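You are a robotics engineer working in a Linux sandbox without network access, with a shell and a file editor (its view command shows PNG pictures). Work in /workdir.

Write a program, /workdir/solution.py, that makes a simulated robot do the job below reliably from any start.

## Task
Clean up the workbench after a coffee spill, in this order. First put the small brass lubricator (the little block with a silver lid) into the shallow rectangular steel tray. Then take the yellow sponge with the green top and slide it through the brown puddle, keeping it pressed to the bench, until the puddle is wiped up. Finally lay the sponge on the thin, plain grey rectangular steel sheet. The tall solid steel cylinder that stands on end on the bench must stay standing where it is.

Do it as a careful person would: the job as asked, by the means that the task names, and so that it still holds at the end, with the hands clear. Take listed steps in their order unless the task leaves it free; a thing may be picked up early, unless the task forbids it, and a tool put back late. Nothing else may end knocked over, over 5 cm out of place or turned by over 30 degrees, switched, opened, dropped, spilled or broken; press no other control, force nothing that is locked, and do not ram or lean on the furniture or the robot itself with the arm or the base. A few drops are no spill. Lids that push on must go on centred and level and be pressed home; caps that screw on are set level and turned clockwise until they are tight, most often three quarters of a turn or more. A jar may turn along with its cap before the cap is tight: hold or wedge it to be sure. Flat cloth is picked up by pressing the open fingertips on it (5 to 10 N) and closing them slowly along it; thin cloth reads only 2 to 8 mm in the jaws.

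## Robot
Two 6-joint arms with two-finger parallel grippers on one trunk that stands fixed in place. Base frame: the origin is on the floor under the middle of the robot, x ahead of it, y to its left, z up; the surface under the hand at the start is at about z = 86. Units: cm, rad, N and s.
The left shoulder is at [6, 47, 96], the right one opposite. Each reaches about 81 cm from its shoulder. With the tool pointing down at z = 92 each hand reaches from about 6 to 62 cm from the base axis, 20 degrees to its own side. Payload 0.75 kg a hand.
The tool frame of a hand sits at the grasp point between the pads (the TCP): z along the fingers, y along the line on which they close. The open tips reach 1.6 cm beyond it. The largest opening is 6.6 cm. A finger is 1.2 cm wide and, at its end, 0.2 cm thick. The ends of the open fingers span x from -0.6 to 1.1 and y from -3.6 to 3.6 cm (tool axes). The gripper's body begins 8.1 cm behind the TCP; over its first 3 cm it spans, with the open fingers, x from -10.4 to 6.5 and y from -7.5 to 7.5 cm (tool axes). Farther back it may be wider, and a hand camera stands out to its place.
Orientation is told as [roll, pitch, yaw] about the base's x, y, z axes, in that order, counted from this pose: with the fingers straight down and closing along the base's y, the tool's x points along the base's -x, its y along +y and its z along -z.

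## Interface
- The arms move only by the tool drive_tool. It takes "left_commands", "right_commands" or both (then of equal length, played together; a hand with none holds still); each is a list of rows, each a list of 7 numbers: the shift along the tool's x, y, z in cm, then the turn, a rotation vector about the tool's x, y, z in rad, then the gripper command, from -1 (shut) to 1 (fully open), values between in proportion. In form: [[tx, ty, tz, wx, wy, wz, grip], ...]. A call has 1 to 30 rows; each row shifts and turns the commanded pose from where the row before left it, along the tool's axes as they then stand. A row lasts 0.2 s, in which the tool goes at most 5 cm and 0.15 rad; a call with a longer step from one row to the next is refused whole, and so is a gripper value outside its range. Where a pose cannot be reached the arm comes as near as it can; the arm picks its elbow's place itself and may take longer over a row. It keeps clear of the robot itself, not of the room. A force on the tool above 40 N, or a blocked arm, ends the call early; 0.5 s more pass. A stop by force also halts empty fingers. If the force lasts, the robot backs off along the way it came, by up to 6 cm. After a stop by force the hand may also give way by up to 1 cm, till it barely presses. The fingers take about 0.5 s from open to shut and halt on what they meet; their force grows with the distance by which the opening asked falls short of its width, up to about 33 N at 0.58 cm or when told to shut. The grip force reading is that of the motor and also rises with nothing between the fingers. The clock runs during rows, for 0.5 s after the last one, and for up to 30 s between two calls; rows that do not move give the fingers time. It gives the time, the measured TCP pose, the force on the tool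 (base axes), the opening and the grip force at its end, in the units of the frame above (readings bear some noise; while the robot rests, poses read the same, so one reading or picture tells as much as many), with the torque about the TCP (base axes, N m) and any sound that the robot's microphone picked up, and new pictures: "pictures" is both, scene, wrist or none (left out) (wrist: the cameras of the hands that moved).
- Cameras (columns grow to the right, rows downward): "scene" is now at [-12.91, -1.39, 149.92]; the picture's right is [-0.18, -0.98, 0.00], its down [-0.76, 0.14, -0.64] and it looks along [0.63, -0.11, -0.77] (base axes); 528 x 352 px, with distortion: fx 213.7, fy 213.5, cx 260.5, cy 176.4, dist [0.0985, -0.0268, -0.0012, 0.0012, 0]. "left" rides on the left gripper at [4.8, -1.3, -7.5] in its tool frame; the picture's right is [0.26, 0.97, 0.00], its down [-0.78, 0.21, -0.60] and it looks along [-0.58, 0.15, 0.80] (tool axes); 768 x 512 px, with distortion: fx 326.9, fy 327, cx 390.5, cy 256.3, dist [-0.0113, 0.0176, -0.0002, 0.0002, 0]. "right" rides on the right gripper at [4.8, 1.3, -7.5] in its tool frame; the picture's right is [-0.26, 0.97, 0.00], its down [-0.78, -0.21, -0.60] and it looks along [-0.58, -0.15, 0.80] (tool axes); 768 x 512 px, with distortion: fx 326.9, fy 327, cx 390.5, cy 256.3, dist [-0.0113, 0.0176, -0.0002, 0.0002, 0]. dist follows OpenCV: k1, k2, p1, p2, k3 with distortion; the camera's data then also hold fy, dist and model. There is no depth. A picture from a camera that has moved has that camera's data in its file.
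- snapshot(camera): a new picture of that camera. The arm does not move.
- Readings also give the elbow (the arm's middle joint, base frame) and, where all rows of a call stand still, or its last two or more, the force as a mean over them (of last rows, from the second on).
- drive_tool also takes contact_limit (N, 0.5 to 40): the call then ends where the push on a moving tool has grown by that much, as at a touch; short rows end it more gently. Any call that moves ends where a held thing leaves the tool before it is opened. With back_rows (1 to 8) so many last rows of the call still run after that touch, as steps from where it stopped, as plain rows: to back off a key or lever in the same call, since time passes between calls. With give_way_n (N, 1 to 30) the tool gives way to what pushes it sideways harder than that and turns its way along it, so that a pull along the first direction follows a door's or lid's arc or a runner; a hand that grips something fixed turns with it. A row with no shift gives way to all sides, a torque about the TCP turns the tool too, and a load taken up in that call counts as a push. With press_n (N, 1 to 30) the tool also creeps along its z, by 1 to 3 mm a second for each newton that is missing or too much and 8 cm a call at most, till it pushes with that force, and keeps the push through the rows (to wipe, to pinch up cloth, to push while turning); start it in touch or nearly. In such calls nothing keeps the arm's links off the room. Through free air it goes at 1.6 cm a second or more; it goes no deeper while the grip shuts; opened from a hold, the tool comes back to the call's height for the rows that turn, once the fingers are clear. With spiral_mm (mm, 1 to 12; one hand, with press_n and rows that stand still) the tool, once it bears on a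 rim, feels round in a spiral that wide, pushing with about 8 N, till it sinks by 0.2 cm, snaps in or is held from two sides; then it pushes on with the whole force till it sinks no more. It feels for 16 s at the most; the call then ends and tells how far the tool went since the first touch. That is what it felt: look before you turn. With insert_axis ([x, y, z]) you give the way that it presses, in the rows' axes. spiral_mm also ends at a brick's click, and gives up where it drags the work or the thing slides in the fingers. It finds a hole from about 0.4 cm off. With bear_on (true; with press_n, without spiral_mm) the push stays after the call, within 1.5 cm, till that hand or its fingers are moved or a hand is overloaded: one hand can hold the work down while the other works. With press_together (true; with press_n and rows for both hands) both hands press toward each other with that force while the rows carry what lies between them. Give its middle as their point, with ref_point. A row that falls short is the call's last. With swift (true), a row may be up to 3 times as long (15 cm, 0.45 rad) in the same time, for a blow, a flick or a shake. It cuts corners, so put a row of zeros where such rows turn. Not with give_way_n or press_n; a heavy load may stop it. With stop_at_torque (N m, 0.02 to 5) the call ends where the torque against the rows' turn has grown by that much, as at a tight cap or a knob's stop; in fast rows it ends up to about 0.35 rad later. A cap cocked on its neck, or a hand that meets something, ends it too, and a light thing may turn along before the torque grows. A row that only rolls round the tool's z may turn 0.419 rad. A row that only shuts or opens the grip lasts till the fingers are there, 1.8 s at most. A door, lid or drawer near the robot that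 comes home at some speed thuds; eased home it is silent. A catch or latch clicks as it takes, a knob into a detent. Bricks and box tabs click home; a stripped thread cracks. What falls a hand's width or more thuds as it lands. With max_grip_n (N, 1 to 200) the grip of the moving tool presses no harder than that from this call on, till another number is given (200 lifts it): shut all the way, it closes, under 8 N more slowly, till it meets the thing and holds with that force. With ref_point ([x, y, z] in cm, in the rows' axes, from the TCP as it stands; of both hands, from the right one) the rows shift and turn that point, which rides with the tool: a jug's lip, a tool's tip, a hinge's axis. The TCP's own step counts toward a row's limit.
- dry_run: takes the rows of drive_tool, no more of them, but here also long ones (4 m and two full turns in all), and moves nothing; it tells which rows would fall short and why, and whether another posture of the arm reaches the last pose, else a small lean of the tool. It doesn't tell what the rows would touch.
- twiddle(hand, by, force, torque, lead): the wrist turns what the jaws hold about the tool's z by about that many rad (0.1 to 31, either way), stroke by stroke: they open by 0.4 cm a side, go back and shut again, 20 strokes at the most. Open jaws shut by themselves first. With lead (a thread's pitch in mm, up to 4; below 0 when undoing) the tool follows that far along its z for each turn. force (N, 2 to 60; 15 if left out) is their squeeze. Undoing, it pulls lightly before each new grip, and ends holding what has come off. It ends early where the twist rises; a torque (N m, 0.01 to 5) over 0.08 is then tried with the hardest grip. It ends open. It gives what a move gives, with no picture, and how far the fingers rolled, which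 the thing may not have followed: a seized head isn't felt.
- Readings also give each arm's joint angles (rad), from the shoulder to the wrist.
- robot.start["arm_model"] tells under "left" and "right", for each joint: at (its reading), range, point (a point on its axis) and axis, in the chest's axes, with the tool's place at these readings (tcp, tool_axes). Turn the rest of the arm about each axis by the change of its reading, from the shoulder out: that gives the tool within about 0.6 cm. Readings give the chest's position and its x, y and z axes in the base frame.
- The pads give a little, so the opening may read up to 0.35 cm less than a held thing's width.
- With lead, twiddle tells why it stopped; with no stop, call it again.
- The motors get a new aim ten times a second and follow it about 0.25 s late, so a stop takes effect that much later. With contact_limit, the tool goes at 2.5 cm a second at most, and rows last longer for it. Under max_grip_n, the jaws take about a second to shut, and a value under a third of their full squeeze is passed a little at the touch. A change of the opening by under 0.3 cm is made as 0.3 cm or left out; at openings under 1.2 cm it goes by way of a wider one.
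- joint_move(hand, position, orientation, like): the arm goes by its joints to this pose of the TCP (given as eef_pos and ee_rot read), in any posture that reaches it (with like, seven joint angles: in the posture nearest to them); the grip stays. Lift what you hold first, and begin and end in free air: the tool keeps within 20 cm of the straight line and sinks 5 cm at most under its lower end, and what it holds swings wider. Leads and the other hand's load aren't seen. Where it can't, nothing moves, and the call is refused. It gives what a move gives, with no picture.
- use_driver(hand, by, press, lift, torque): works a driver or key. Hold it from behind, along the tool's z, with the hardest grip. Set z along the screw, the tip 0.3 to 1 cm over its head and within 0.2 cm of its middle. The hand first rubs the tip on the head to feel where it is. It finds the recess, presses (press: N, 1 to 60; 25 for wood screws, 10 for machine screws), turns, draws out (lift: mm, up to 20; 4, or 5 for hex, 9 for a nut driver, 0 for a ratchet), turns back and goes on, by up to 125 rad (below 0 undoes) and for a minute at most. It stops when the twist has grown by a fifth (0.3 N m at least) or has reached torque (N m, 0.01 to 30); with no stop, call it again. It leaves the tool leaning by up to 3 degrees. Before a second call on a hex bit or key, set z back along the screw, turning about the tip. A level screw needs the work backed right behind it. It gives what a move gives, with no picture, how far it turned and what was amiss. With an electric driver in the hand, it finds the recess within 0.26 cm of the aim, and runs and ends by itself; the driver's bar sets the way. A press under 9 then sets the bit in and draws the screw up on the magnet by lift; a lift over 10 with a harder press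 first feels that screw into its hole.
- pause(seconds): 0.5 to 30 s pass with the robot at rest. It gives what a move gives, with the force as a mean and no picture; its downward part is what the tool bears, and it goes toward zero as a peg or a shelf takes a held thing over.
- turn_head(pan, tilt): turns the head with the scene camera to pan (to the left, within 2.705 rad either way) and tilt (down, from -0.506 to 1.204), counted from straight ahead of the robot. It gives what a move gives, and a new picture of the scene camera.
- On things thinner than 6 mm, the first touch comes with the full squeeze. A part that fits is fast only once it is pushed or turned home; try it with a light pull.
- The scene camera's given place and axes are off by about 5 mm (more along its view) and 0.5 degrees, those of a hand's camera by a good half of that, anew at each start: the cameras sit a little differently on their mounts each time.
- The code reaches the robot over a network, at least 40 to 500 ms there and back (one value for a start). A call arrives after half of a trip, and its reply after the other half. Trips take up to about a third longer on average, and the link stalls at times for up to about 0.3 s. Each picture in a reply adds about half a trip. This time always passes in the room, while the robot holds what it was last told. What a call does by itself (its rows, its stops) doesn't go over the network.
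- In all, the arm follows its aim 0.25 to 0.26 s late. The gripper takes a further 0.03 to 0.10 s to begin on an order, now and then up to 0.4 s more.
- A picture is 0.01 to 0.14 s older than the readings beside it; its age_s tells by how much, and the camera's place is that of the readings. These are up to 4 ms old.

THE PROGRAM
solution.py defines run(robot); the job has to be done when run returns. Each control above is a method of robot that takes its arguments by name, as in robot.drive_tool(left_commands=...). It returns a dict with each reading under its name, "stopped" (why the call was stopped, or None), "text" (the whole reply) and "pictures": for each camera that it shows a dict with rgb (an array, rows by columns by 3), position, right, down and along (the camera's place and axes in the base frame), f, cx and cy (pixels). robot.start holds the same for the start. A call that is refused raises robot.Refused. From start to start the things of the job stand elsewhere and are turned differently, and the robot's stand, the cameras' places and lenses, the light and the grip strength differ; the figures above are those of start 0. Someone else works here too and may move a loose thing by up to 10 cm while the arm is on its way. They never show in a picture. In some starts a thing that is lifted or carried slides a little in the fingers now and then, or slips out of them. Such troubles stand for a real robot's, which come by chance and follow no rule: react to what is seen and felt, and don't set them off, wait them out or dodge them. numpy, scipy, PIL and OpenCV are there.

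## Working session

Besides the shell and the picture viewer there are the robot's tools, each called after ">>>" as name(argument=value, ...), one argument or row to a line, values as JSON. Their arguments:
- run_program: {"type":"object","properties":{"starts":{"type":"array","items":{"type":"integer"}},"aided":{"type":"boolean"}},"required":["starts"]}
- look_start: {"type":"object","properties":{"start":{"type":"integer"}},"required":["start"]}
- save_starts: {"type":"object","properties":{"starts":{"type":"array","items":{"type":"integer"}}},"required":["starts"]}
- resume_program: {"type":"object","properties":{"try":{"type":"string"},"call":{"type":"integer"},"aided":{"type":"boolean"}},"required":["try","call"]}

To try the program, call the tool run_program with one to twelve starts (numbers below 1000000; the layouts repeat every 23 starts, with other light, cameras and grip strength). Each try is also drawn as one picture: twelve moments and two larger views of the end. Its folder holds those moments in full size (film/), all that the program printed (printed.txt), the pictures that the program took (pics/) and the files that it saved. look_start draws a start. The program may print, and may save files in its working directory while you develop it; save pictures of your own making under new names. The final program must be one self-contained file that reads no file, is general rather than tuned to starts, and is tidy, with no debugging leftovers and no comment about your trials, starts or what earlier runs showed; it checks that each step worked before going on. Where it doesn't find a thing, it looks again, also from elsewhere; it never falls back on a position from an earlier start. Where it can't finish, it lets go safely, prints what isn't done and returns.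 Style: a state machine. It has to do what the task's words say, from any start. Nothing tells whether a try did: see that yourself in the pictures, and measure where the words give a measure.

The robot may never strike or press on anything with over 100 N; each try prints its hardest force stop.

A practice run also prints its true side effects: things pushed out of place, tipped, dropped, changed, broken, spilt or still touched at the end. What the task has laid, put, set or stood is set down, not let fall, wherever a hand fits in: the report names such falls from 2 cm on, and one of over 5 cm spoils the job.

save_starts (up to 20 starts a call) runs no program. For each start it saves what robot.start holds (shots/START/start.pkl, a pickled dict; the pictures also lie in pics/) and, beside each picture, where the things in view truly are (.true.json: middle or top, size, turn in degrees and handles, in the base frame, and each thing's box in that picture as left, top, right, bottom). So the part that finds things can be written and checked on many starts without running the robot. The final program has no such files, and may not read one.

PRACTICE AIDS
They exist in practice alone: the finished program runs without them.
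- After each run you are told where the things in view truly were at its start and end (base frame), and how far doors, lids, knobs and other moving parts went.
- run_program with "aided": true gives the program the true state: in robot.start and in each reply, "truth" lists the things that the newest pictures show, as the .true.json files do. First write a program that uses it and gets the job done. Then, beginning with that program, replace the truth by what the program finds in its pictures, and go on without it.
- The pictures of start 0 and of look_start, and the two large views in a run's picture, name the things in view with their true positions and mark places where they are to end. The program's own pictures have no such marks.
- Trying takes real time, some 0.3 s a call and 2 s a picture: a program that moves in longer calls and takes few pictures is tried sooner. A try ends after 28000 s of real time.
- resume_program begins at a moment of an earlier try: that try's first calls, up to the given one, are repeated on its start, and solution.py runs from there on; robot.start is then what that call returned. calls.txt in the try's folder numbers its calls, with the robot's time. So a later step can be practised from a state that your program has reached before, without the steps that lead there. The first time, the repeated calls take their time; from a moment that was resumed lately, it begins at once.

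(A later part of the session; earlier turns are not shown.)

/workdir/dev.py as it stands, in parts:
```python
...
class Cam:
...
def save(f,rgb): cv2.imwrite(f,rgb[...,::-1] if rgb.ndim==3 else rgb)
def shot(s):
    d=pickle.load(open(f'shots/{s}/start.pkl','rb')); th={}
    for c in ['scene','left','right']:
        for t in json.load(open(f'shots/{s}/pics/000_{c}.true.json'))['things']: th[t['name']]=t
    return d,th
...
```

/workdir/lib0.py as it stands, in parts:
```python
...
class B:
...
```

View /workdir/v/m1.png

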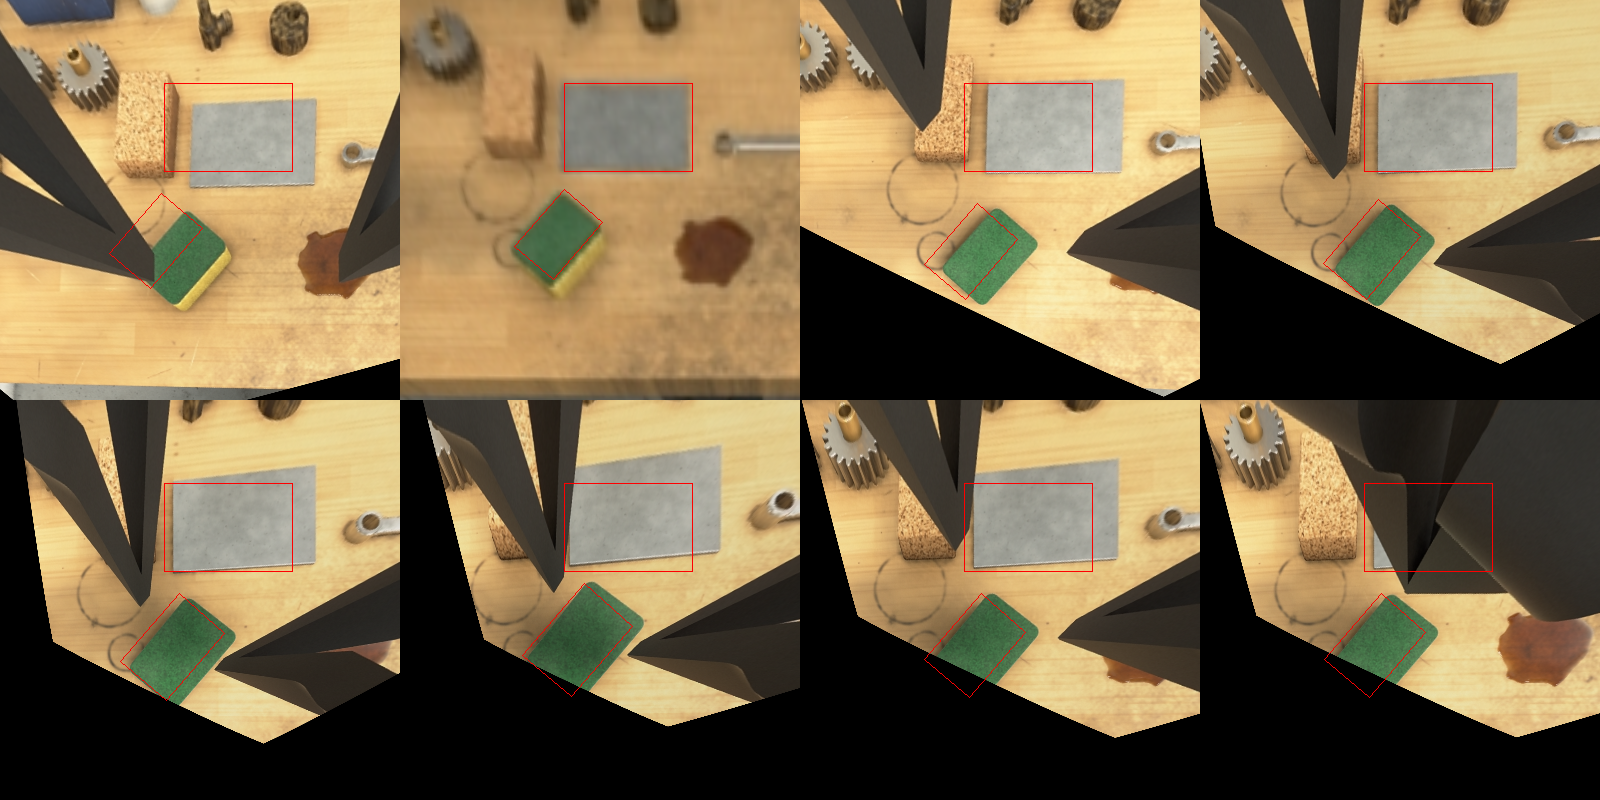

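```bash
cd /workdir; cat > reg.py <<'E'
import numpy as np, cv2
from scipy.optimize import least_squares
from scipy.spatial.transform import Rotation as Rot
np.set_printoptions(precision=2,suppress=True,linewidth=200)
BENCH=86.0
def spin(w): return cv2.Rodrigues(np.asarray(w,float))[0]
class View:
    def __init__(s,pic,pivot=None):
        s.rgb=np.ascontiguousarray(pic['rgb'])
        s.K=np.array([[pic['f'],0,pic['cx']],[0,pic.get('fy',pic['f']),pic['cy']],[0,0,1.]]); s.dist=np.array(pic.get('dist',np.zeros(5)),float)
        s.R0=Rot.from_matrix(np.array([pic['right'],pic['down'],pic['along']],float).T).as_matrix(); s.p0=np.array(pic['position'],float)
        s.hand=pivot is not None
        s.pivot=s.p0 if pivot is None else np.array(pivot,float)
        s.set(np.zeros(6))
        g=s.rgb.astype(np.float32)
        s.log=np.log(g+12)
        s.ok=np.ones(g.shape[:2],np.uint8)
        if s.hand:
            v=cv2.blur(g.max(2),(5,5)); dark=(v<0.42*np.percentile(v,85))&(cv2.blur(g[...,0]-g[...,2],(5,5))<0.3*v+4)
            dark=cv2.morphologyEx(dark.astype(np.uint8),cv2.MORPH_OPEN,np.ones((11,11),np.uint8))
            s.ok=1-cv2.dilate(dark,np.ones((13,13),np.uint8))
    def placed(s,e):
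        Q=spin(e[3:]); return Q@s.R0, s.pivot+e[:3]+Q@(s.p0-s.pivot)
    def set(s,e): s.err=np.array(e,float); s.R,s.p=s.placed(s.err)
    def proj(s,P):
        q=(np.asarray(P,float)-s.p)@s.R; z=np.maximum(q[...,2],1e-3); x=np.clip(q[...,0]/z,-1.8,1.8); y=np.clip(q[...,1]/z,-1.8,1.8)
        k1,k2,p1,p2,k3=s.dist; r2=np.minimum(x*x+y*y,2.6); g=1+r2*(k1+r2*(k2+r2*k3))
        return np.stack([s.K[0,0]*(x*g+2*p1*x*y+p2*(r2+2*x*x))+s.K[0,2],s.K[1,1]*(y*g+p1*(r2+2*y*y)+2*p2*x*y)+s.K[1,2]],-1)
    def rays(s,uv):
        n=cv2.undistortPoints(np.asarray(uv,float).reshape(-1,1,2),s.K,s.dist).reshape(-1,2); return np.c_[n,np.ones(len(n))]
    def hit(s,uv,z=BENCH):
        d=s.rays(uv)@s.R.T; return s.p+d*((z-s.p[2])/d[:,2])[:,None]
    def sample(s,img,P):
        uv=s.proj(P).astype(np.float32); return cv2.remap(img,uv[...,0],uv[...,1],cv2.INTER_LINEAR)
def grid(lo,hi,res,z=BENCH):
    X,Y=np.meshgrid(np.arange(lo[0],hi[0],res),np.arange(lo[1],hi[1],res),indexing='ij'); return np.stack([X,Y,np.full(X.shape,float(z))],-1)
def texture(v,G,res):
    h=v.p[2]-BENCH
    pre=0.5*res*v.K[0,0]/(1.3*h)
    img=cv2.GaussianBlur(v.log,(0,0),pre) if pre>0.5 else v.log
    t=v.sample(img,G); ok=v.sample(v.ok.astype(np.float32),G)>0.99
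    if v.hand: ok&=np.linalg.norm(G[...,:2]-v.p[:2],axis=-1)<2.2*h
    m=ok.astype(np.float32)
    bl=lambda sg: cv2.GaussianBlur(t*m[...,None],(0,0),sg)/(cv2.GaussianBlur(m,(0,0),sg)[...,None]+1e-4)
    return (bl(0.9)-bl(4.0))*m[...,None],ok
def match(a,b,res,reach,half=12):
    h=b.p[2]-BENCH
    lo=np.maximum(b.p[:2]-2.2*h,[19,-70]); hi=np.minimum(b.p[:2]+2.2*h,[68,70])
    G=grid(lo,hi,res); A,oa=texture(a,G,res); B,ob=texture(b,G,res); n=int(np.ceil(reach/res))
    A=cv2.copyMakeBorder(A,n,n,n,n,cv2.BORDER_CONSTANT); both=ob&oa
    gi,gj=np.gradient(B,axis=(0,1)); out=[]
    for i in range(half,G.shape[0]-half,half):
        for j in range(half,G.shape[1]-half,half):
            w=np.s_[i-half:i+half+1,j-half:j+half+1]
            if both[w].mean()<0.85: continue
            c=cv2.matchTemplate(A[i-half:i+half+1+2*n,j-half:j+half+1+2*n],B[w],cv2.TM_CCOEFF_NORMED)
            k,l=np.unravel_index(c.argmax(),c.shape)
            if c[k,l]<0.55 or not(0<k<2*n and 0<l<2*n): continue
            q=c[k-1:k+2,l-1:l+2].astype(float)
            H=-np.array([[q[0,1]+q[2,1]-2*q[1,1],(q[2,2]+q[0,0]-q[0,2]-q[2,0])/4],[0,q[1,0]+q[1,2]-2*q[1,1]]]); H[1,0]=H[0,1]
            ev,V=np.linalg.eigh(H); ev=np.maximum(ev,1e-4)
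            d=np.clip(V@(V.T@[(q[2,1]-q[0,1])/2,(q[1,2]-q[1,0])/2]/ev),-1,1)
            W=(V*np.sqrt(ev/(1.03-q[1,1]))).T/res/0.25
            out.append([*G[i,j],*(G[i,j,:2]+(np.array([k,l])-n+d)*res),BENCH,*W.ravel()])
    out=np.array(out).reshape(-1,10)
    ray=lambda v,P:(P-v.p)@v.R
    return dict(a=a,b=b,ra=ray(a,out[:,3:6]),rb=ray(b,out[:,:3]),W=out[:,6:].reshape(-1,2,2),h=b.p[2]-BENCH)
def ground(R,p,r):
    d=r@R.T; return p[:2]+d[:,:2]*((BENCH-p[2])/np.minimum(d[:,2],-1e-3))[:,None]
def gaps(m,E):
    Ra,pa=m['a'].placed(E.get(m['a'],m['a'].err)); Rb,pb=m['b'].placed(E.get(m['b'],m['b'].err))
    return (ground(Ra,pa,m['ra'])-ground(Rb,pb,m['rb']))*m['h']/(pb[2]-BENCH)
def adjust(views,ms,soft=1.0):
    def res(x):
        E=dict(zip(views,x.reshape(-1,6))); out=[]
        for m in ms:
            r=np.einsum('nij,nj->ni',m['W'],gaps(m,E)); q=(r*r).sum(1)/soft**2+1e-9
            out.append((r*np.sqrt(np.log1p(q)/q)[:,None]).ravel())
        for v in views: out.append(E[v]/([.7,.7,.7,.08,.08,.08] if v.hand else [.4,.4,.4,.007,.007,.007]))
        return np.concatenate(out)
    x=least_squares(res,np.concatenate([v.err for v in views]),x_scale=np.tile([1,1,1,.05,.05,.05],len(views)),max_nfev=30).x
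    for v,e in zip(views,x.reshape(-1,6)): v.set(e)
def inl(m):
    r=np.einsum('nij,nj->ni',m['W'],gaps(m,{})); return int((np.linalg.norm(r,axis=1)<2).sum()),len(r)
def coarse(scene,v):
    h=v.p[2]-BENCH
    m=match(scene,v,0.35,0.2*h+1,half=10)
    r0=gaps(m,{}); J=np.stack([(gaps(m,{v:v.err+np.eye(6)[3+k]*0.01})-r0)/0.01 for k in range(3)],-1)
    s=np.radians(np.arange(-10,10.1,1.)); Wg=np.stack(np.meshgrid(s,s,s),-1).reshape(-1,3)
    r=r0[None]+np.einsum('nij,kj->kni',J,Wg); sc=np.exp(-(r*r).sum(-1)/2/0.6**2).sum(1)
    v.set(v.err+np.r_[0,0,0,Wg[sc.argmax()]]); return sc.max(),len(r0)
E
cat > t2.py <<'E'
from reg import *
import pickle,time,sys
L=pickle.load(open(sys.argv[1]+'/log.pkl','rb'))
scene=View([r for r in L if r['tag']=='scene'][0]['pictures']['scene'])
fmt=lambda v:f"t={v.err[:3]} w={np.degrees(v.err[3:])}"
VS={}
for h in('left','right'):
    vs=[];ms=[]
    for r in L:
        if h not in r.get('pictures',{}): continue
        t=time.time()
        v=View(r['pictures'][h],r[h+'_eef_pos']); v.r=r
        if vs: v.set(vs[-1].err)
        c=coarse(scene,v) if v.p[2]>104 else None
        for reach,soft in((2.,3),(1.,1.5)):
            mm=[match(scene,v,0.3,reach)]+[match(u,v,(max(u.p[2],v.p[2])-BENCH)/200,reach) for u in vs[-2:]]
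            if c and soft==3:
                adjust([v],mm[:1],soft); m=match(scene,v,0.3,1.); adjust([v],[m],1.5); print('  scene only',fmt(v),c,inl(m))
            else: adjust([v],mm,soft)
        vs.append(v); ms+=mm
        adjust(vs[-3:],[m for m in ms if m['b'] in vs[-3:]],1.5)
        print(h,r['tag'],r[h+'_eef_pos'],fmt(v),[inl(m) for m in mm],round(time.time()-t,2))
    VS[h]=(vs,ms)
allv=VS['left'][0]+VS['right'][0]; adjust([scene]+allv,VS['left'][1]+VS['right'][1],1.5)
print('scene',fmt(scene))
for h in VS:
  for v in VS[h][0]:
    Rt=Rot.from_euler('xyz',v.r[h+'_ee_rot']).as_matrix()@np.diag([-1.,1,-1])
    print(h,v.r[h+'_eef_pos'],fmt(v),'tool frame',Rt.T@v.err[:3],np.degrees(Rt.T@v.err[3:]),np.array(v.r[h+'_joint angles']))
pickle.dump((scene,VS),open('v/views.pkl','wb'))
E
python3 t2.py runs/003_start0
```

```text
  scene only t=[0.86 1.22 0.02] w=[ 3.62 -1.27  1.28] (np.float64(63.96129509674773), 109) (65, 111)
left start [26.85, 11.07, 109.49] t=[0.86 1.23 0.02] w=[ 3.61 -1.27  1.29] [(65, 109)] 0.51
  scene only t=[ 0.47  0.86 -0.12] w=[4.62 0.14 1.35] (np.float64(50.65517763990164), 91) (24, 71)
left sp [37.8, 24.19, 110.07] t=[0.66 1.05 0.04] w=[4.38 0.64 1.26] [(23, 70), (124, 194)] 0.91
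  scene only t=[ 0.55  1.05 -0.15] w=[4.18 0.39 0.27] (np.float64(38.326510015056186), 65) (27, 47)
left sp [37.96, 23.87, 100.41] t=[ 0.55  1.06 -0.07] w=[4.2  0.44 0.14] [(25, 47), (93, 166), (186, 304)] 1.36
left sp [38.1, 23.67, 94.73] t=[ 0.47  1.05 -0.15] w=[ 4.13  0.34 -0.45] [(11, 24), (69, 173), (187, 418)] 1.55
left sp [38.02, 23.72, 93.57] t=[ 0.35  0.75 -0.41] w=[ 3.69  1.35 -1.08] [(3, 11), (100, 183), (196, 333)] 1.98
  scene only t=[ 0.5   0.89 -0.34] w=[ 3.71  1.28 -0.5 ] (np.float64(31.839229439451678), 51) (21, 40)
left sp [37.82, 24.05, 98.8] t=[ 0.45  0.8  -0.46] w=[ 3.8   0.93 -0.55] [(17, 39), (364, 503), (144, 284)] 2.85
  scene only t=[ 0.35  0.76 -0.29] w=[ 3.8   0.79 -0.35] (np.float64(24.1159195538112), 37) (19, 27)
left sp [37.83, 24.11, 98.99] t=[ 0.45  0.82 -0.37] w=[ 3.75  0.88 -0.5 ] [(11, 27), (69, 125), (273, 365)] 2.12
  scene only t=[ 0.28  0.18 -0.35] w=[ 0.44  0.06 -0.23] (np.float64(68.47075741740196), 81) (39, 70)
right start [31.79, -15.59, 106.82] t=[ 0.28  0.18 -0.35] w=[ 0.44  0.06 -0.24] [(40, 70)] 0.36
  scene only t=[-0.01 -0.1  -0.12] w=[ 0.85 -0.21  0.32] (np.float64(55.43927212705997), 86) (29, 73)
right lub [39.05, -15.95, 110.36] t=[ 0.19 -0.   -0.3 ] w=[0.47 0.11 0.03] [(28, 68), (168, 249)] 0.96
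  scene only t=[ 0.1  -0.2  -0.13] w=[ 1.02  0.18 -0.21] (np.float64(39.502137918364596), 53) (15, 51)
right lub [39.38, -15.35, 99.32] t=[ 0.12 -0.11 -0.24] w=[ 0.56  0.21 -0.26] [(15, 51), (189, 277), (148, 261)] 1.45
right lub [39.3, -15.33, 94.04] t=[ 0.07 -0.15 -0.22] w=[ 0.53  0.18 -0.39] [(12, 29), (93, 151), (297, 454)] 1.59
right lub [39.2, -15.43, 92.11] t=[ 0.02 -0.25 -0.21] w=[ 0.5   0.47 -0.25] [(8, 12), (149, 178), (268, 313)] 1.58
right lub [38.91, -15.54, 92.41] t=[ 0.39  0.59 -0.07] w=[ 0.92 -0.34 -0.86] [(7, 9), (168, 179), (230, 277)] 2.46
scene t=[ 0.08 -0.27  0.06] w=[ 0.03  0.32 -0.19]
left [26.85, 11.07, 109.49] t=[ 0.61  0.75 -0.11] w=[ 3.73 -1.07  1.15] tool frame [-0.61  0.75  0.11] [-3.73 -1.04 -1.17] [ 1.04  0.22  0.    1.17 -0.    1.77  1.04]
left [37.8, 24.19, 110.07] t=[ 0.38  0.5  -0.17] w=[4.38 0.84 1.1 ] tool frame [0.03 0.63 0.16] [-2.79  3.46 -1.13] [ 0.62  0.12  0.    1.28  0.01  1.74 -0.09]
left [37.96, 23.87, 100.41] t=[ 0.23  0.51 -0.15] w=[ 4.28  0.56 -0.05] tool frame [0.16 0.53 0.15] [-2.88  3.22  0.04] [ 0.62  0.13  0.    1.6   0.01  1.41 -0.09]
left [38.1, 23.67, 94.73] t=[ 0.15  0.48 -0.17] w=[ 4.22  0.61 -0.61] tool frame [0.21 0.46 0.16] [-2.79  3.22  0.63] [ 0.62  0.17  0.    1.73  0.01  1.23 -0.09]
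left [38.02, 23.72, 93.57] t=[-0.01  0.17 -0.46] w=[ 3.85  1.37 -1.2 ] tool frame [0.26 0.13 0.39] [-1.52  3.58  1.74] [ 0.61  0.02  0.    2.02  0.07  0.79 -0.15]
left [37.82, 24.05, 98.8] t=[ 0.12  0.25 -0.52] w=[ 3.85  1.05 -0.73] tool frame [0.23 0.28 0.46] [-1.88  3.33  1.36] [ 0.6  -0.06  0.    1.92  0.06  0.96 -0.14]
left [37.83, 24.11, 98.99] t=[ 0.13  0.27 -0.43] w=[ 3.8   0.99 -0.68] tool frame [0.21 0.29 0.38] [-1.9   3.25  1.31] [ 0.6  -0.06  0.    1.92  0.06  0.97 -0.14]
right [31.79, -15.59, 106.82] t=[-0.16 -0.22 -0.47] w=[ 0.6   0.14 -0.3 ] tool frame [ 0.16 -0.22  0.47] [-0.6   0.14  0.29] [0.88 0.17 0.   1.33 0.   1.66 0.88]
right [39.05, -15.95, 110.36] t=[-0.3  -0.43 -0.48] w=[ 0.58  0.16 -0.12] tool frame [ 0.06 -0.53  0.48] [-0.43  0.41  0.12] [0.75 0.37 0.   0.91 0.01 1.85 1.24]
right [39.38, -15.35, 99.32] t=[-0.38 -0.51 -0.36] w=[ 0.6   0.21 -0.41] tool frame [ 0.09 -0.63  0.37] [-0.44  0.48  0.4 ] [0.76 0.38 0.   1.28 0.01 1.51 1.25]
right [39.3, -15.33, 94.04] t=[-0.43 -0.54 -0.31] w=[ 0.55  0.17 -0.55] tool frame [ 0.13 -0.69  0.3 ] [-0.41  0.41  0.55] [0.76 0.38 0.   1.45 0.01 1.3  1.25]
right [39.2, -15.43, 92.11] t=[-0.48 -0.65 -0.28] w=[ 0.51  0.45 -0.4 ] tool frame [ 0.21 -0.79  0.24] [-0.07  0.65  0.45] [ 0.93  0.38  0.    1.57 -0.41  1.19  1.57]
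right [38.91, -15.54, 92.41] t=[-0.11  0.26 -0.14] w=[ 0.94 -0.35 -1.01] tool frame [-0.11  0.21  0.2 ] [ 0.26 -0.99  0.99] [ 0.7   0.2   0.    1.84  0.21  0.76 -0.51]
```

```bash
cd /workdir; cat > t3.py <<'E'
from dev import *
rows=[]
for h,pts in(('left',[(280,160),(502,215)]),('right',[(284,210),(515,155)])):
  for (u,v) in pts:
    row=[]
    for s in range(0,10):
        d,_=shot(s); im=d['pictures'][h]['rgb']; row.append(im[v-40:v+40,u-40:u+40])
    rows.append(np.hstack(row))
save('v/m1.png',cv2.resize(np.vstack(rows),None,fx=2,fy=2,interpolation=cv2.INTER_CUBIC))
for s in range(0,40,4):
    d,_=shot(s)
    for h in('left','right'):
        c=Cam(d['pictures'][h]); Rt=Rot.from_euler('xyz',d[h+'_ee_rot']).as_matrix()@np.diag([-1.,1,-1])
        print(s,h,Rt.T@(c.p-d[h+'_eef_pos']),np.round((Rt.T@c.R).T.ravel()*100,1),c.K[0,0],c.K[:2,2],c.dist[:2])
E
python3 t3.py
```

```text
0 left [ 4.71 -1.34 -7.52] [ 25.6  96.7   0.1 -77.6  20.7 -59.6 -57.6  15.2  80.3] 326.9 [390.5 256.3] [-0.01  0.02]
0 right [ 4.82  1.29 -7.41] [-25.6  96.7   0.  -77.6 -20.5 -59.7 -57.7 -15.3  80.3] 326.9 [390.5 256.3] [-0.01  0.02]
4 left [ 4.91 -1.25 -7.54] [ 25.4  96.7  -0.  -77.7  20.4 -59.6 -57.6  15.2  80.3] 326.9 [390.5 256.3] [-0.01  0.02]
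4 right [ 4.81  1.23 -7.39] [-25.7  96.7   0.  -77.6 -20.6 -59.7 -57.7 -15.3  80.2] 326.9 [390.5 256.3] [-0.01  0.02]
8 left [ 4.75 -1.22 -7.56] [ 25.7  96.6   0.1 -77.5  20.7 -59.7 -57.7  15.3  80.2] 326.9 [390.5 256.3] [-0.01  0.02]
8 right [ 4.86  1.29 -7.39] [-25.5  96.7  -0.1 -77.5 -20.5 -59.8 -57.8 -15.2  80.2] 326.9 [390.5 256.3] [-0.01  0.02]
12 left [ 4.75 -1.21 -7.53] [ 25.8  96.6   0.1 -77.5  20.7 -59.7 -57.7  15.3  80.2] 326.9 [390.5 256.3] [-0.01  0.02]
12 right [ 4.84  1.27 -7.4 ] [-25.5  96.7  -0.  -77.6 -20.4 -59.7 -57.7 -15.2  80.2] 326.9 [390.5 256.3] [-0.01  0.02]
16 left [ 4.72 -1.31 -7.51] [ 25.7  96.6  -0.1 -77.6  20.5 -59.6 -57.6  15.4  80.3] 326.9 [390.5 256.3] [-0.01  0.02]
16 right [ 4.83  1.29 -7.4 ] [-25.5  96.7   0.  -77.5 -20.5 -59.7 -57.7 -15.3  80.2] 326.9 [390.5 256.3] [-0.01  0.02]
20 left [ 4.9  -1.25 -7.52] [ 25.7  96.6  -0.2 -77.5  20.4 -59.8 -57.8  15.5  80.1] 326.9 [390.5 256.3] [-0.01  0.02]
20 right [ 4.84  1.22 -7.42] [-25.5  96.7  -0.3 -77.5 -20.6 -59.8 -57.8 -15.   80.2] 326.9 [390.5 256.3] [-0.01  0.02]
24 left [ 4.93 -1.28 -7.53] [ 25.6  96.7   0.  -77.6  20.6 -59.6 -57.6  15.2  80.3] 326.9 [390.5 256.3] [-0.01  0.02]
24 right [ 4.79  1.24 -7.41] [-25.6  96.7  -0.1 -77.6 -20.6 -59.6 -57.7 -15.2  80.3] 326.9 [390.5 256.3] [-0.01  0.02]
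28 left [ 4.9  -1.22 -7.52] [ 25.8  96.6   0.  -77.7  20.7 -59.5 -57.5  15.3  80.4] 326.9 [390.5 256.3] [-0.01  0.02]
28 right [ 4.84  1.27 -7.42] [-25.5  96.7   0.1 -77.7 -20.4 -59.6 -57.6 -15.3  80.3] 326.9 [390.5 256.3] [-0.01  0.02]
32 left [ 4.92 -1.35 -7.5 ] [ 25.7  96.6  -0.1 -77.5  20.5 -59.8 -57.7  15.5  80.2] 326.9 [390.5 256.3] [-0.01  0.02]
32 right [ 4.79  1.26 -7.41] [-25.6  96.7  -0.1 -77.6 -20.7 -59.6 -57.6 -15.2  80.3] 326.9 [390.5 256.3] [-0.01  0.02]
36 left [ 4.9  -1.21 -7.52] [ 25.8  96.6  -0.  -77.4  20.7 -59.8 -57.8  15.5  80.1] 326.9 [390.5 256.3] [-0.01  0.02]
36 right [ 4.86  1.31 -7.39] [-25.6  96.7  -0.1 -77.5 -20.6 -59.8 -57.8 -15.2  80.2] 326.9 [390.5 256.3] [-0.01  0.02]
```

View /workdir/v/m1.png

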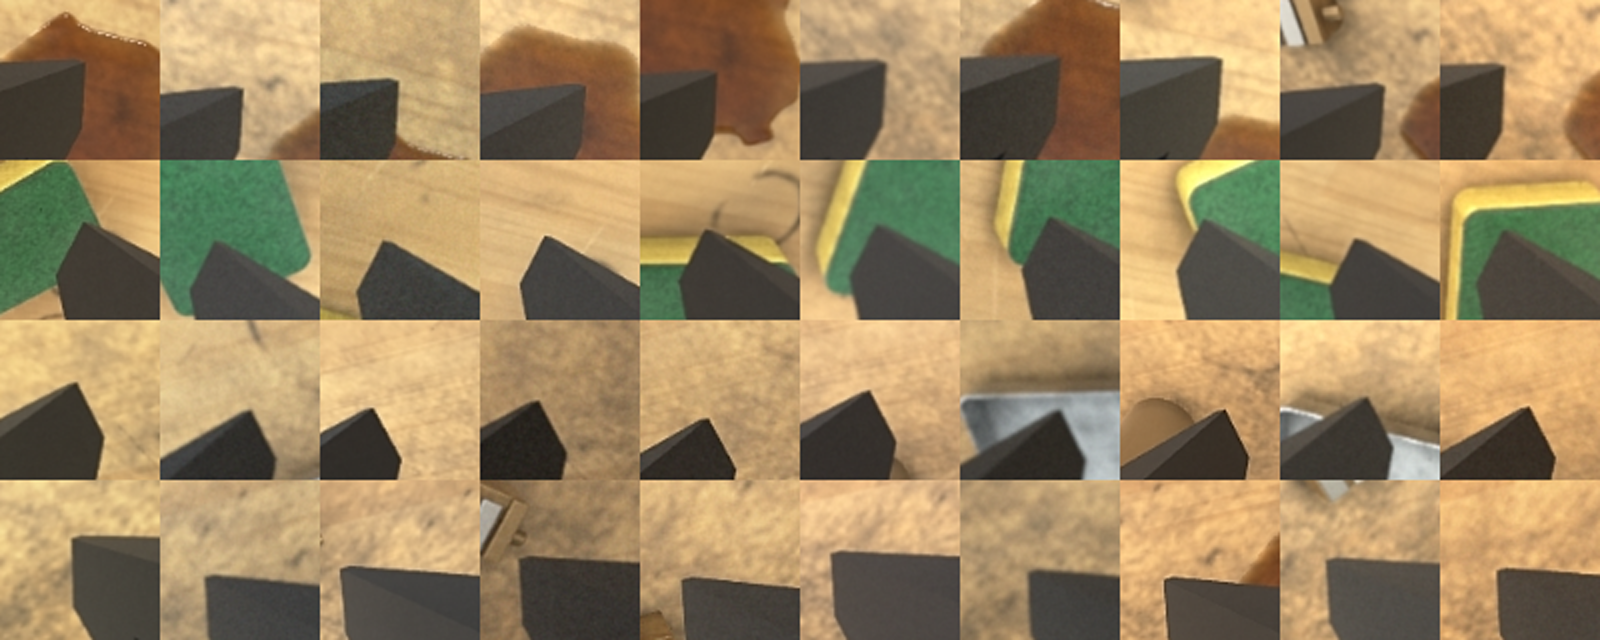

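```bash
cd /workdir; cat > t4.py <<'E'
from reg import *
import pickle
scene,VS=pickle.load(open('v/views.pkl','rb'))
def local(c,yaw,hw,res,z):
    a=np.radians(yaw); u=np.array([np.cos(a),np.sin(a),0]); v=np.array([-np.sin(a),np.cos(a),0])
    s=np.arange(-hw,hw,res); return np.array([c[0],c[1],z])+s[None,:,None]*u-s[:,None,None]*v
def ticks(o,hw,res):
    o=o.copy()
    for k in range(-int(hw),int(hw)+1):
        i=int(round((k+hw)/res)); 
        for l in range(-int(hw),int(hw)+1):
            j=int(round((l+hw)/res)); cv2.circle(o,(i,j),1,(255,0,0) if k or l else (0,0,255),-1)
    return o
rows=[]
for z in(89.0,88.6):
    rows.append(np.hstack([ticks(v.sample(v.rgb,local([39.1,-15.4],62,3,0.015,z)),3,0.015) for v in VS['right'][0][2:6]]))
rows.append(np.hstack([ticks(v.sample(v.rgb,local([38,23.9],-41,6,0.03,89.2)),6,0.03) for v in VS['left'][0][:4]]))
cv2.imwrite('v/m1.png',np.vstack(rows)[...,::-1])
E
python3 t4.py
```

```text
(no output)
```

View /workdir/v/m1.png

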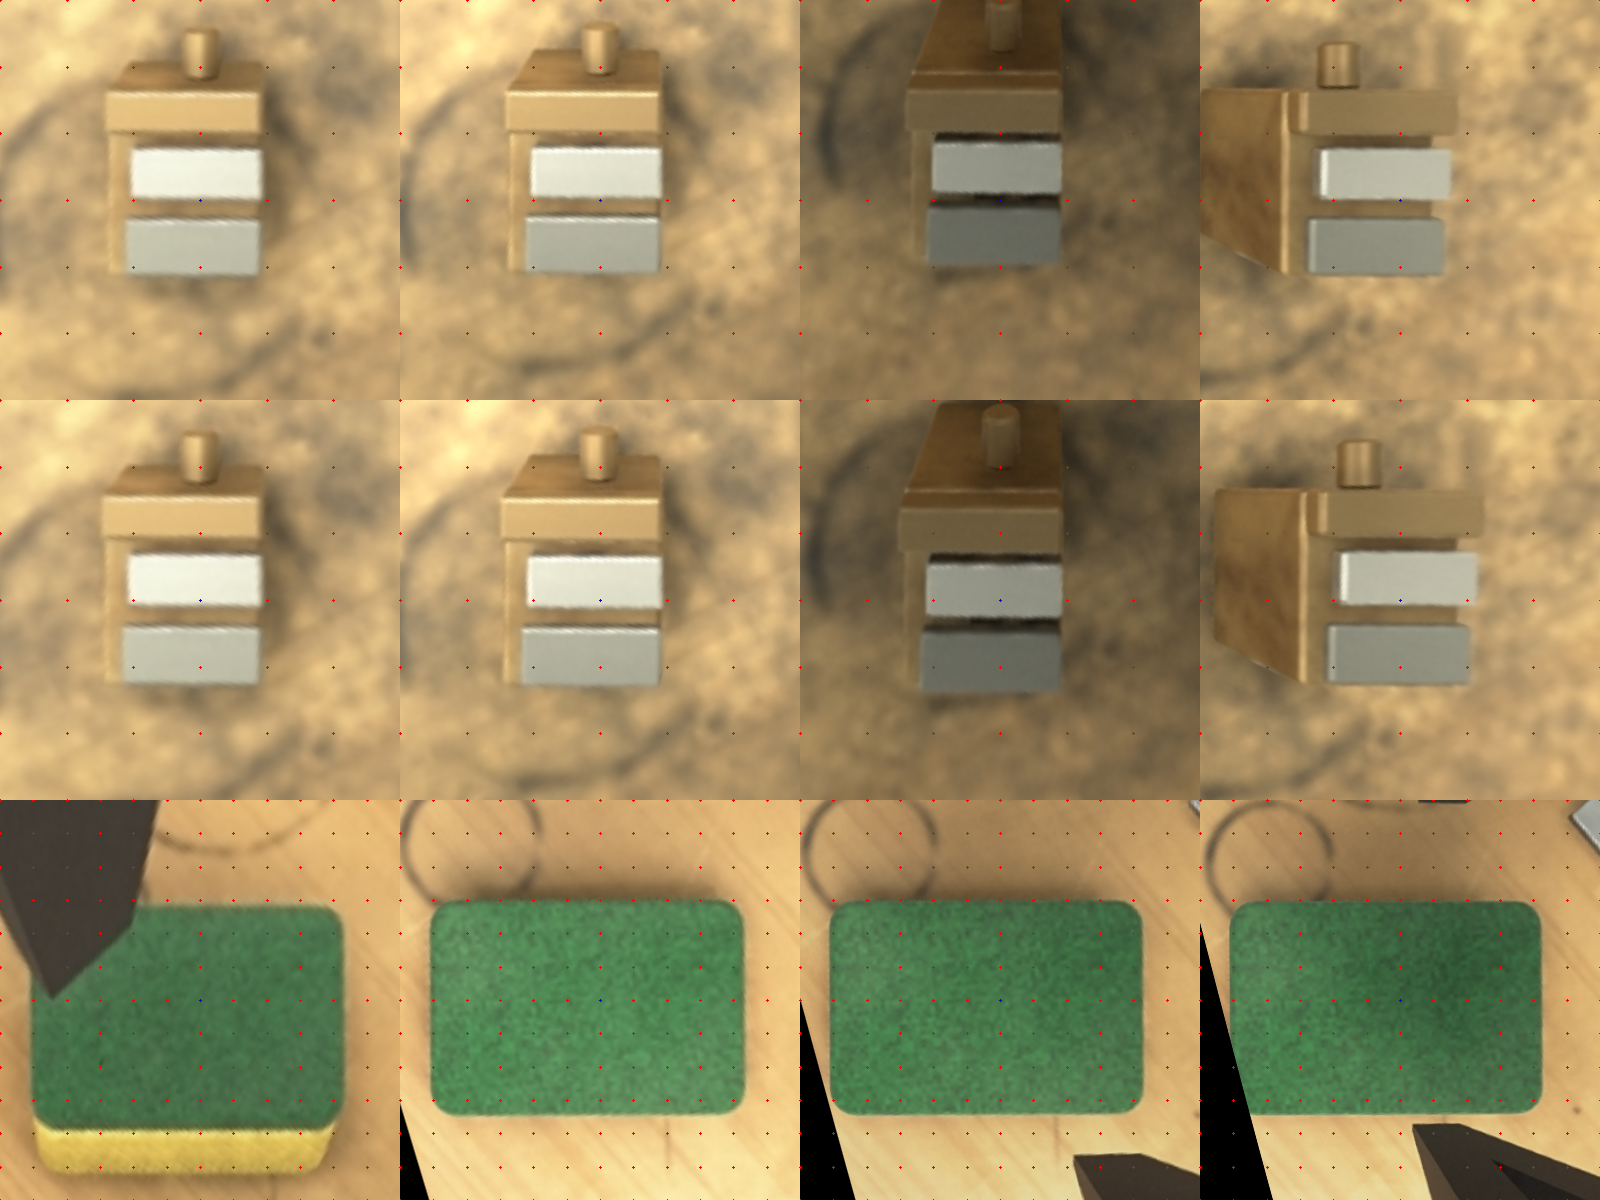

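```bash
cd /workdir; cat > t5.py <<'E'
from dev import *
# fingertip outlines: three lines per finger in every start picture
init={('left',-1):[(200,153),(281,150),(281,182),(245,248)],('left',1):[(575,243),(505,206),(491,231),(505,300)],
      ('right',-1):[(212,246),(282,201),(296,229),(282,300)],('right',1):[(592,144),(512,143),(512,178),(550,246)]}
def samp(im,p): return cv2.remap(im,p[...,0].astype(np.float32),p[...,1].astype(np.float32),cv2.INTER_LINEAR)
def fit(im,poly):
    poly=np.array(poly,float); t=np.linspace(.12,.88,20)[:,None]
    cen=poly.mean(0)
    def edges(poly):
        P=[];N=[]
        for a,b in zip(poly,poly[1:]):
            n=np.array([b[1]-a[1],a[0]-b[0]]);n/=np.linalg.norm(n)
            if n@((a+b)/2-poly.mean(0))<0:n=-n
            P.append(a+t*(b-a));N.append(np.tile(n,(20,1)))
        return np.array(P),np.array(N)
    P,N=edges(poly); P=P.reshape(-1,2);N=N.reshape(-1,2)
    s=np.arange(-26,26.);D=np.stack(np.meshgrid(s,s),-1).reshape(-1,1,2)
    sc=np.clip(samp(im,P+D+2*N)-samp(im,P+D-2*N),-20,25).mean(1); poly+=D[sc.argmax()]
    for it in range(2):
        P,N=edges(poly); lines=[]
        for p,n in zip(P,N):
            o=np.arange(-4,4.01,.25)[None,:,None]; pr=samp(im,p[:,None]+(o+.7)*n[:,None])-samp(im,p[:,None]+(o-.7)*n[:,None])
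            q=p+o[0,pr.argmax(1)]*n; lines.append(cv2.fitLine(q.astype(np.float32),cv2.DIST_HUBER,0.3,.01,.01).ravel())
        def X(a,b): k=np.linalg.solve(np.c_[a[:2],-b[:2]],b[2:]-a[2:]); return a[2:]+k[0]*a[:2]
        on=lambda l,p:l[2:]+l[:2]*((p-l[2:])@l[:2])
        poly=np.array([on(lines[0],poly[0]),X(lines[0],lines[1]),X(lines[1],lines[2]),on(lines[2],poly[3])])
    return poly
out={}
for s in range(40):
    d,_=shot(s)
    for (h,sg),poly in init.items():
        im=d['pictures'][h]['rgb'].astype(np.float32).max(2)
        out.setdefault((h,sg),[]).append(fit(im,poly))
cam=Cam(d['pictures']['left'])
def nominal(h):
    y=-1 if h=='left' else 1
    R=Rot.from_matrix(np.array([[-.256*y,.9667,0],[-.776,-.2055*y,-.597],[-.577,-.153*y,.8025]]).T).as_matrix(); return np.array([4.82,1.27*y,-7.46]),R
for k,v in out.items():
    v=np.array(v); m=v.mean(0); p,R=nominal(k[0]); d=cam.rays(m)@R.T
    print(k,m.ravel(),'sd',v.std(0)[1:3].ravel(),'len',np.linalg.norm(v[:,1]-v[:,2],axis=1).std())
    print('   on y=3.3:',(p+d*((3.3*k[1]-p[1])/d[:,1])[:,None]).ravel(),' on z=1.6',(p+d*((1.6-p[2])/d[:,2])[:,None]).ravel())
for h in('left','right'):
    a=np.array(out[h,-1]);b=np.array(out[h,1]); print(h,'gap sd',np.linalg.norm(a[:,1]-b[:,1],axis=1).std())
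pickle.dump(out,open('v/tips.pkl','wb'))
E
python3 t5.py
```

```text
('left', -1) [201.16 163.2  283.56 156.83 281.55 190.2  246.48 256.03] sd [7.62 6.17 7.18 5.58] len 1.2208851073649896
   on y=3.3: [ 2.63 -3.3  -3.23  1.01 -3.3   1.36 -0.03 -3.3   1.41 -0.29 -3.3  -1.51]  on z=1.6 [ 0.12 -5.62  1.6   0.91 -3.35  1.6  -0.14 -3.34  1.6  -2.96 -4.36  1.6 ]
('left', 1) [566.76 248.42 498.12 210.79 484.18 237.67 497.35 304.13] sd [7.32 5.19 6.74 4.87] len 1.0215742769778944
   on y=3.3: [ 1.96  3.3  -1.89  0.85  3.3   1.68 -0.2   3.3   1.68 -0.73  3.3  -0.91]  on z=1.6 [ 0.16  6.16  1.6   0.89  3.26  1.6  -0.15  3.26  1.6  -2.87  5.06  1.6 ]
('right', -1) [210.03 250.89 281.14 208.75 295.3  235.86 281.18 306.37] sd [7.17 6.32 6.48 5.26] len 1.8082851570755851
   on y=3.3: [ 2.   -3.3  -2.04  0.95 -3.3   1.64 -0.1  -3.3   1.64 -0.67 -3.3  -1.07]  on z=1.6 [ 0.11 -6.36  1.6   0.97 -3.28  1.6  -0.08 -3.28  1.6  -2.96 -5.21  1.6 ]
('right', 1) [576.57 160.12 495.21 154.78 497.32 188.25 535.03 259.17] sd [7.1  6.75 6.64 6.39] len 1.1711253231227714
   on y=3.3: [ 2.63  3.3  -3.13  0.98  3.3   1.62 -0.1   3.3   1.67 -0.36  3.3  -1.54]  on z=1.6 [ 0.24  5.52  1.6   0.99  3.3   1.6  -0.06  3.28  1.6  -3.1   4.38  1.6 ]
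left gap sd 7.242646480669042
right gap sd 6.675671088131247
```

```bash
cd /workdir; cat > t6.py <<'E'
from dev import *
out=pickle.load(open('v/tips.pkl','rb')); d,_=shot(0); cam=Cam(d['pictures']['left'])
def nominal(h):
    y=-1 if h=='left' else 1
    R=Rot.from_matrix(np.array([[-.256*y,.9667,0],[-.776,-.2055*y,-.597],[-.577,-.153*y,.8025]]).T).as_matrix(); return np.array([4.82,1.27*y,-7.46]),R
# one outline (mirrored for the two fingers) and a shift of the camera for each picture
obs=[]
for h in('left','right'):
    p,R=nominal(h)
    for s in range(40): obs.append((p,R,[(sg,cam.rays(out[h,sg][s])) for sg in(-1,1)]))
def res(x):
    A=np.array([x[0],x[1],-1.]);B=np.array([x[2],x[3],1.6]);C=np.array([x[4],x[3],1.6]);D=np.array([x[5],x[6],-1.]); o=[]
    for (p,R,fs),e in zip(obs,x[7:].reshape(-1,6)):
        R2=Rot.from_rotvec(e[3:]).as_matrix()@R
        for sg,r in fs:
            q=(np.array([A,B,C,D])*[1,sg,1]-p-e[:3])@R2; q/=q[:,2:]
            for i in range(3):
                l=np.cross(q[i],q[i+1]); l/=np.linalg.norm(l[:2]); o+=[327*l@r[i],327*l@r[i+1]]
        o+=list(e[:3]/.25*.4)+list(e[3:]/.005*.4)
    o.append((x[3]-3.3)*100)
    return np.array(o)
sp=np.zeros((80*18+1,7+480)); sp[:,:7]=1
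for i in range(80): sp[i*18:i*18+18,7+6*i:13+6*i]=1
r=least_squares(res,np.r_[1.5,4.,.95,3.3,-.1,-.6,3.3,np.zeros(480)],loss='soft_l1',f_scale=.5,jac_sparsity=sp,x_scale='jac',max_nfev=60)
print(r.x[:7]); e=r.x[7:].reshape(-1,6); print(e.mean(0),e[:,:3].std(0),np.degrees(e[:,3:]).std(0), np.abs(e[:,:3]).max(0)); print(np.median(np.abs(r.fun[:-1].reshape(80,18)[:,:12])))
E
python3 t6.py
```

```text
[ 1.42  4.53  0.93  3.3  -0.12 -0.98  3.52]
[ 0.    0.02 -0.02 -0.   -0.    0.  ] [0.21 0.19 0.27] [0.15 0.15 0.25] [0.43 0.49 0.76]
0.11692265432405691
```

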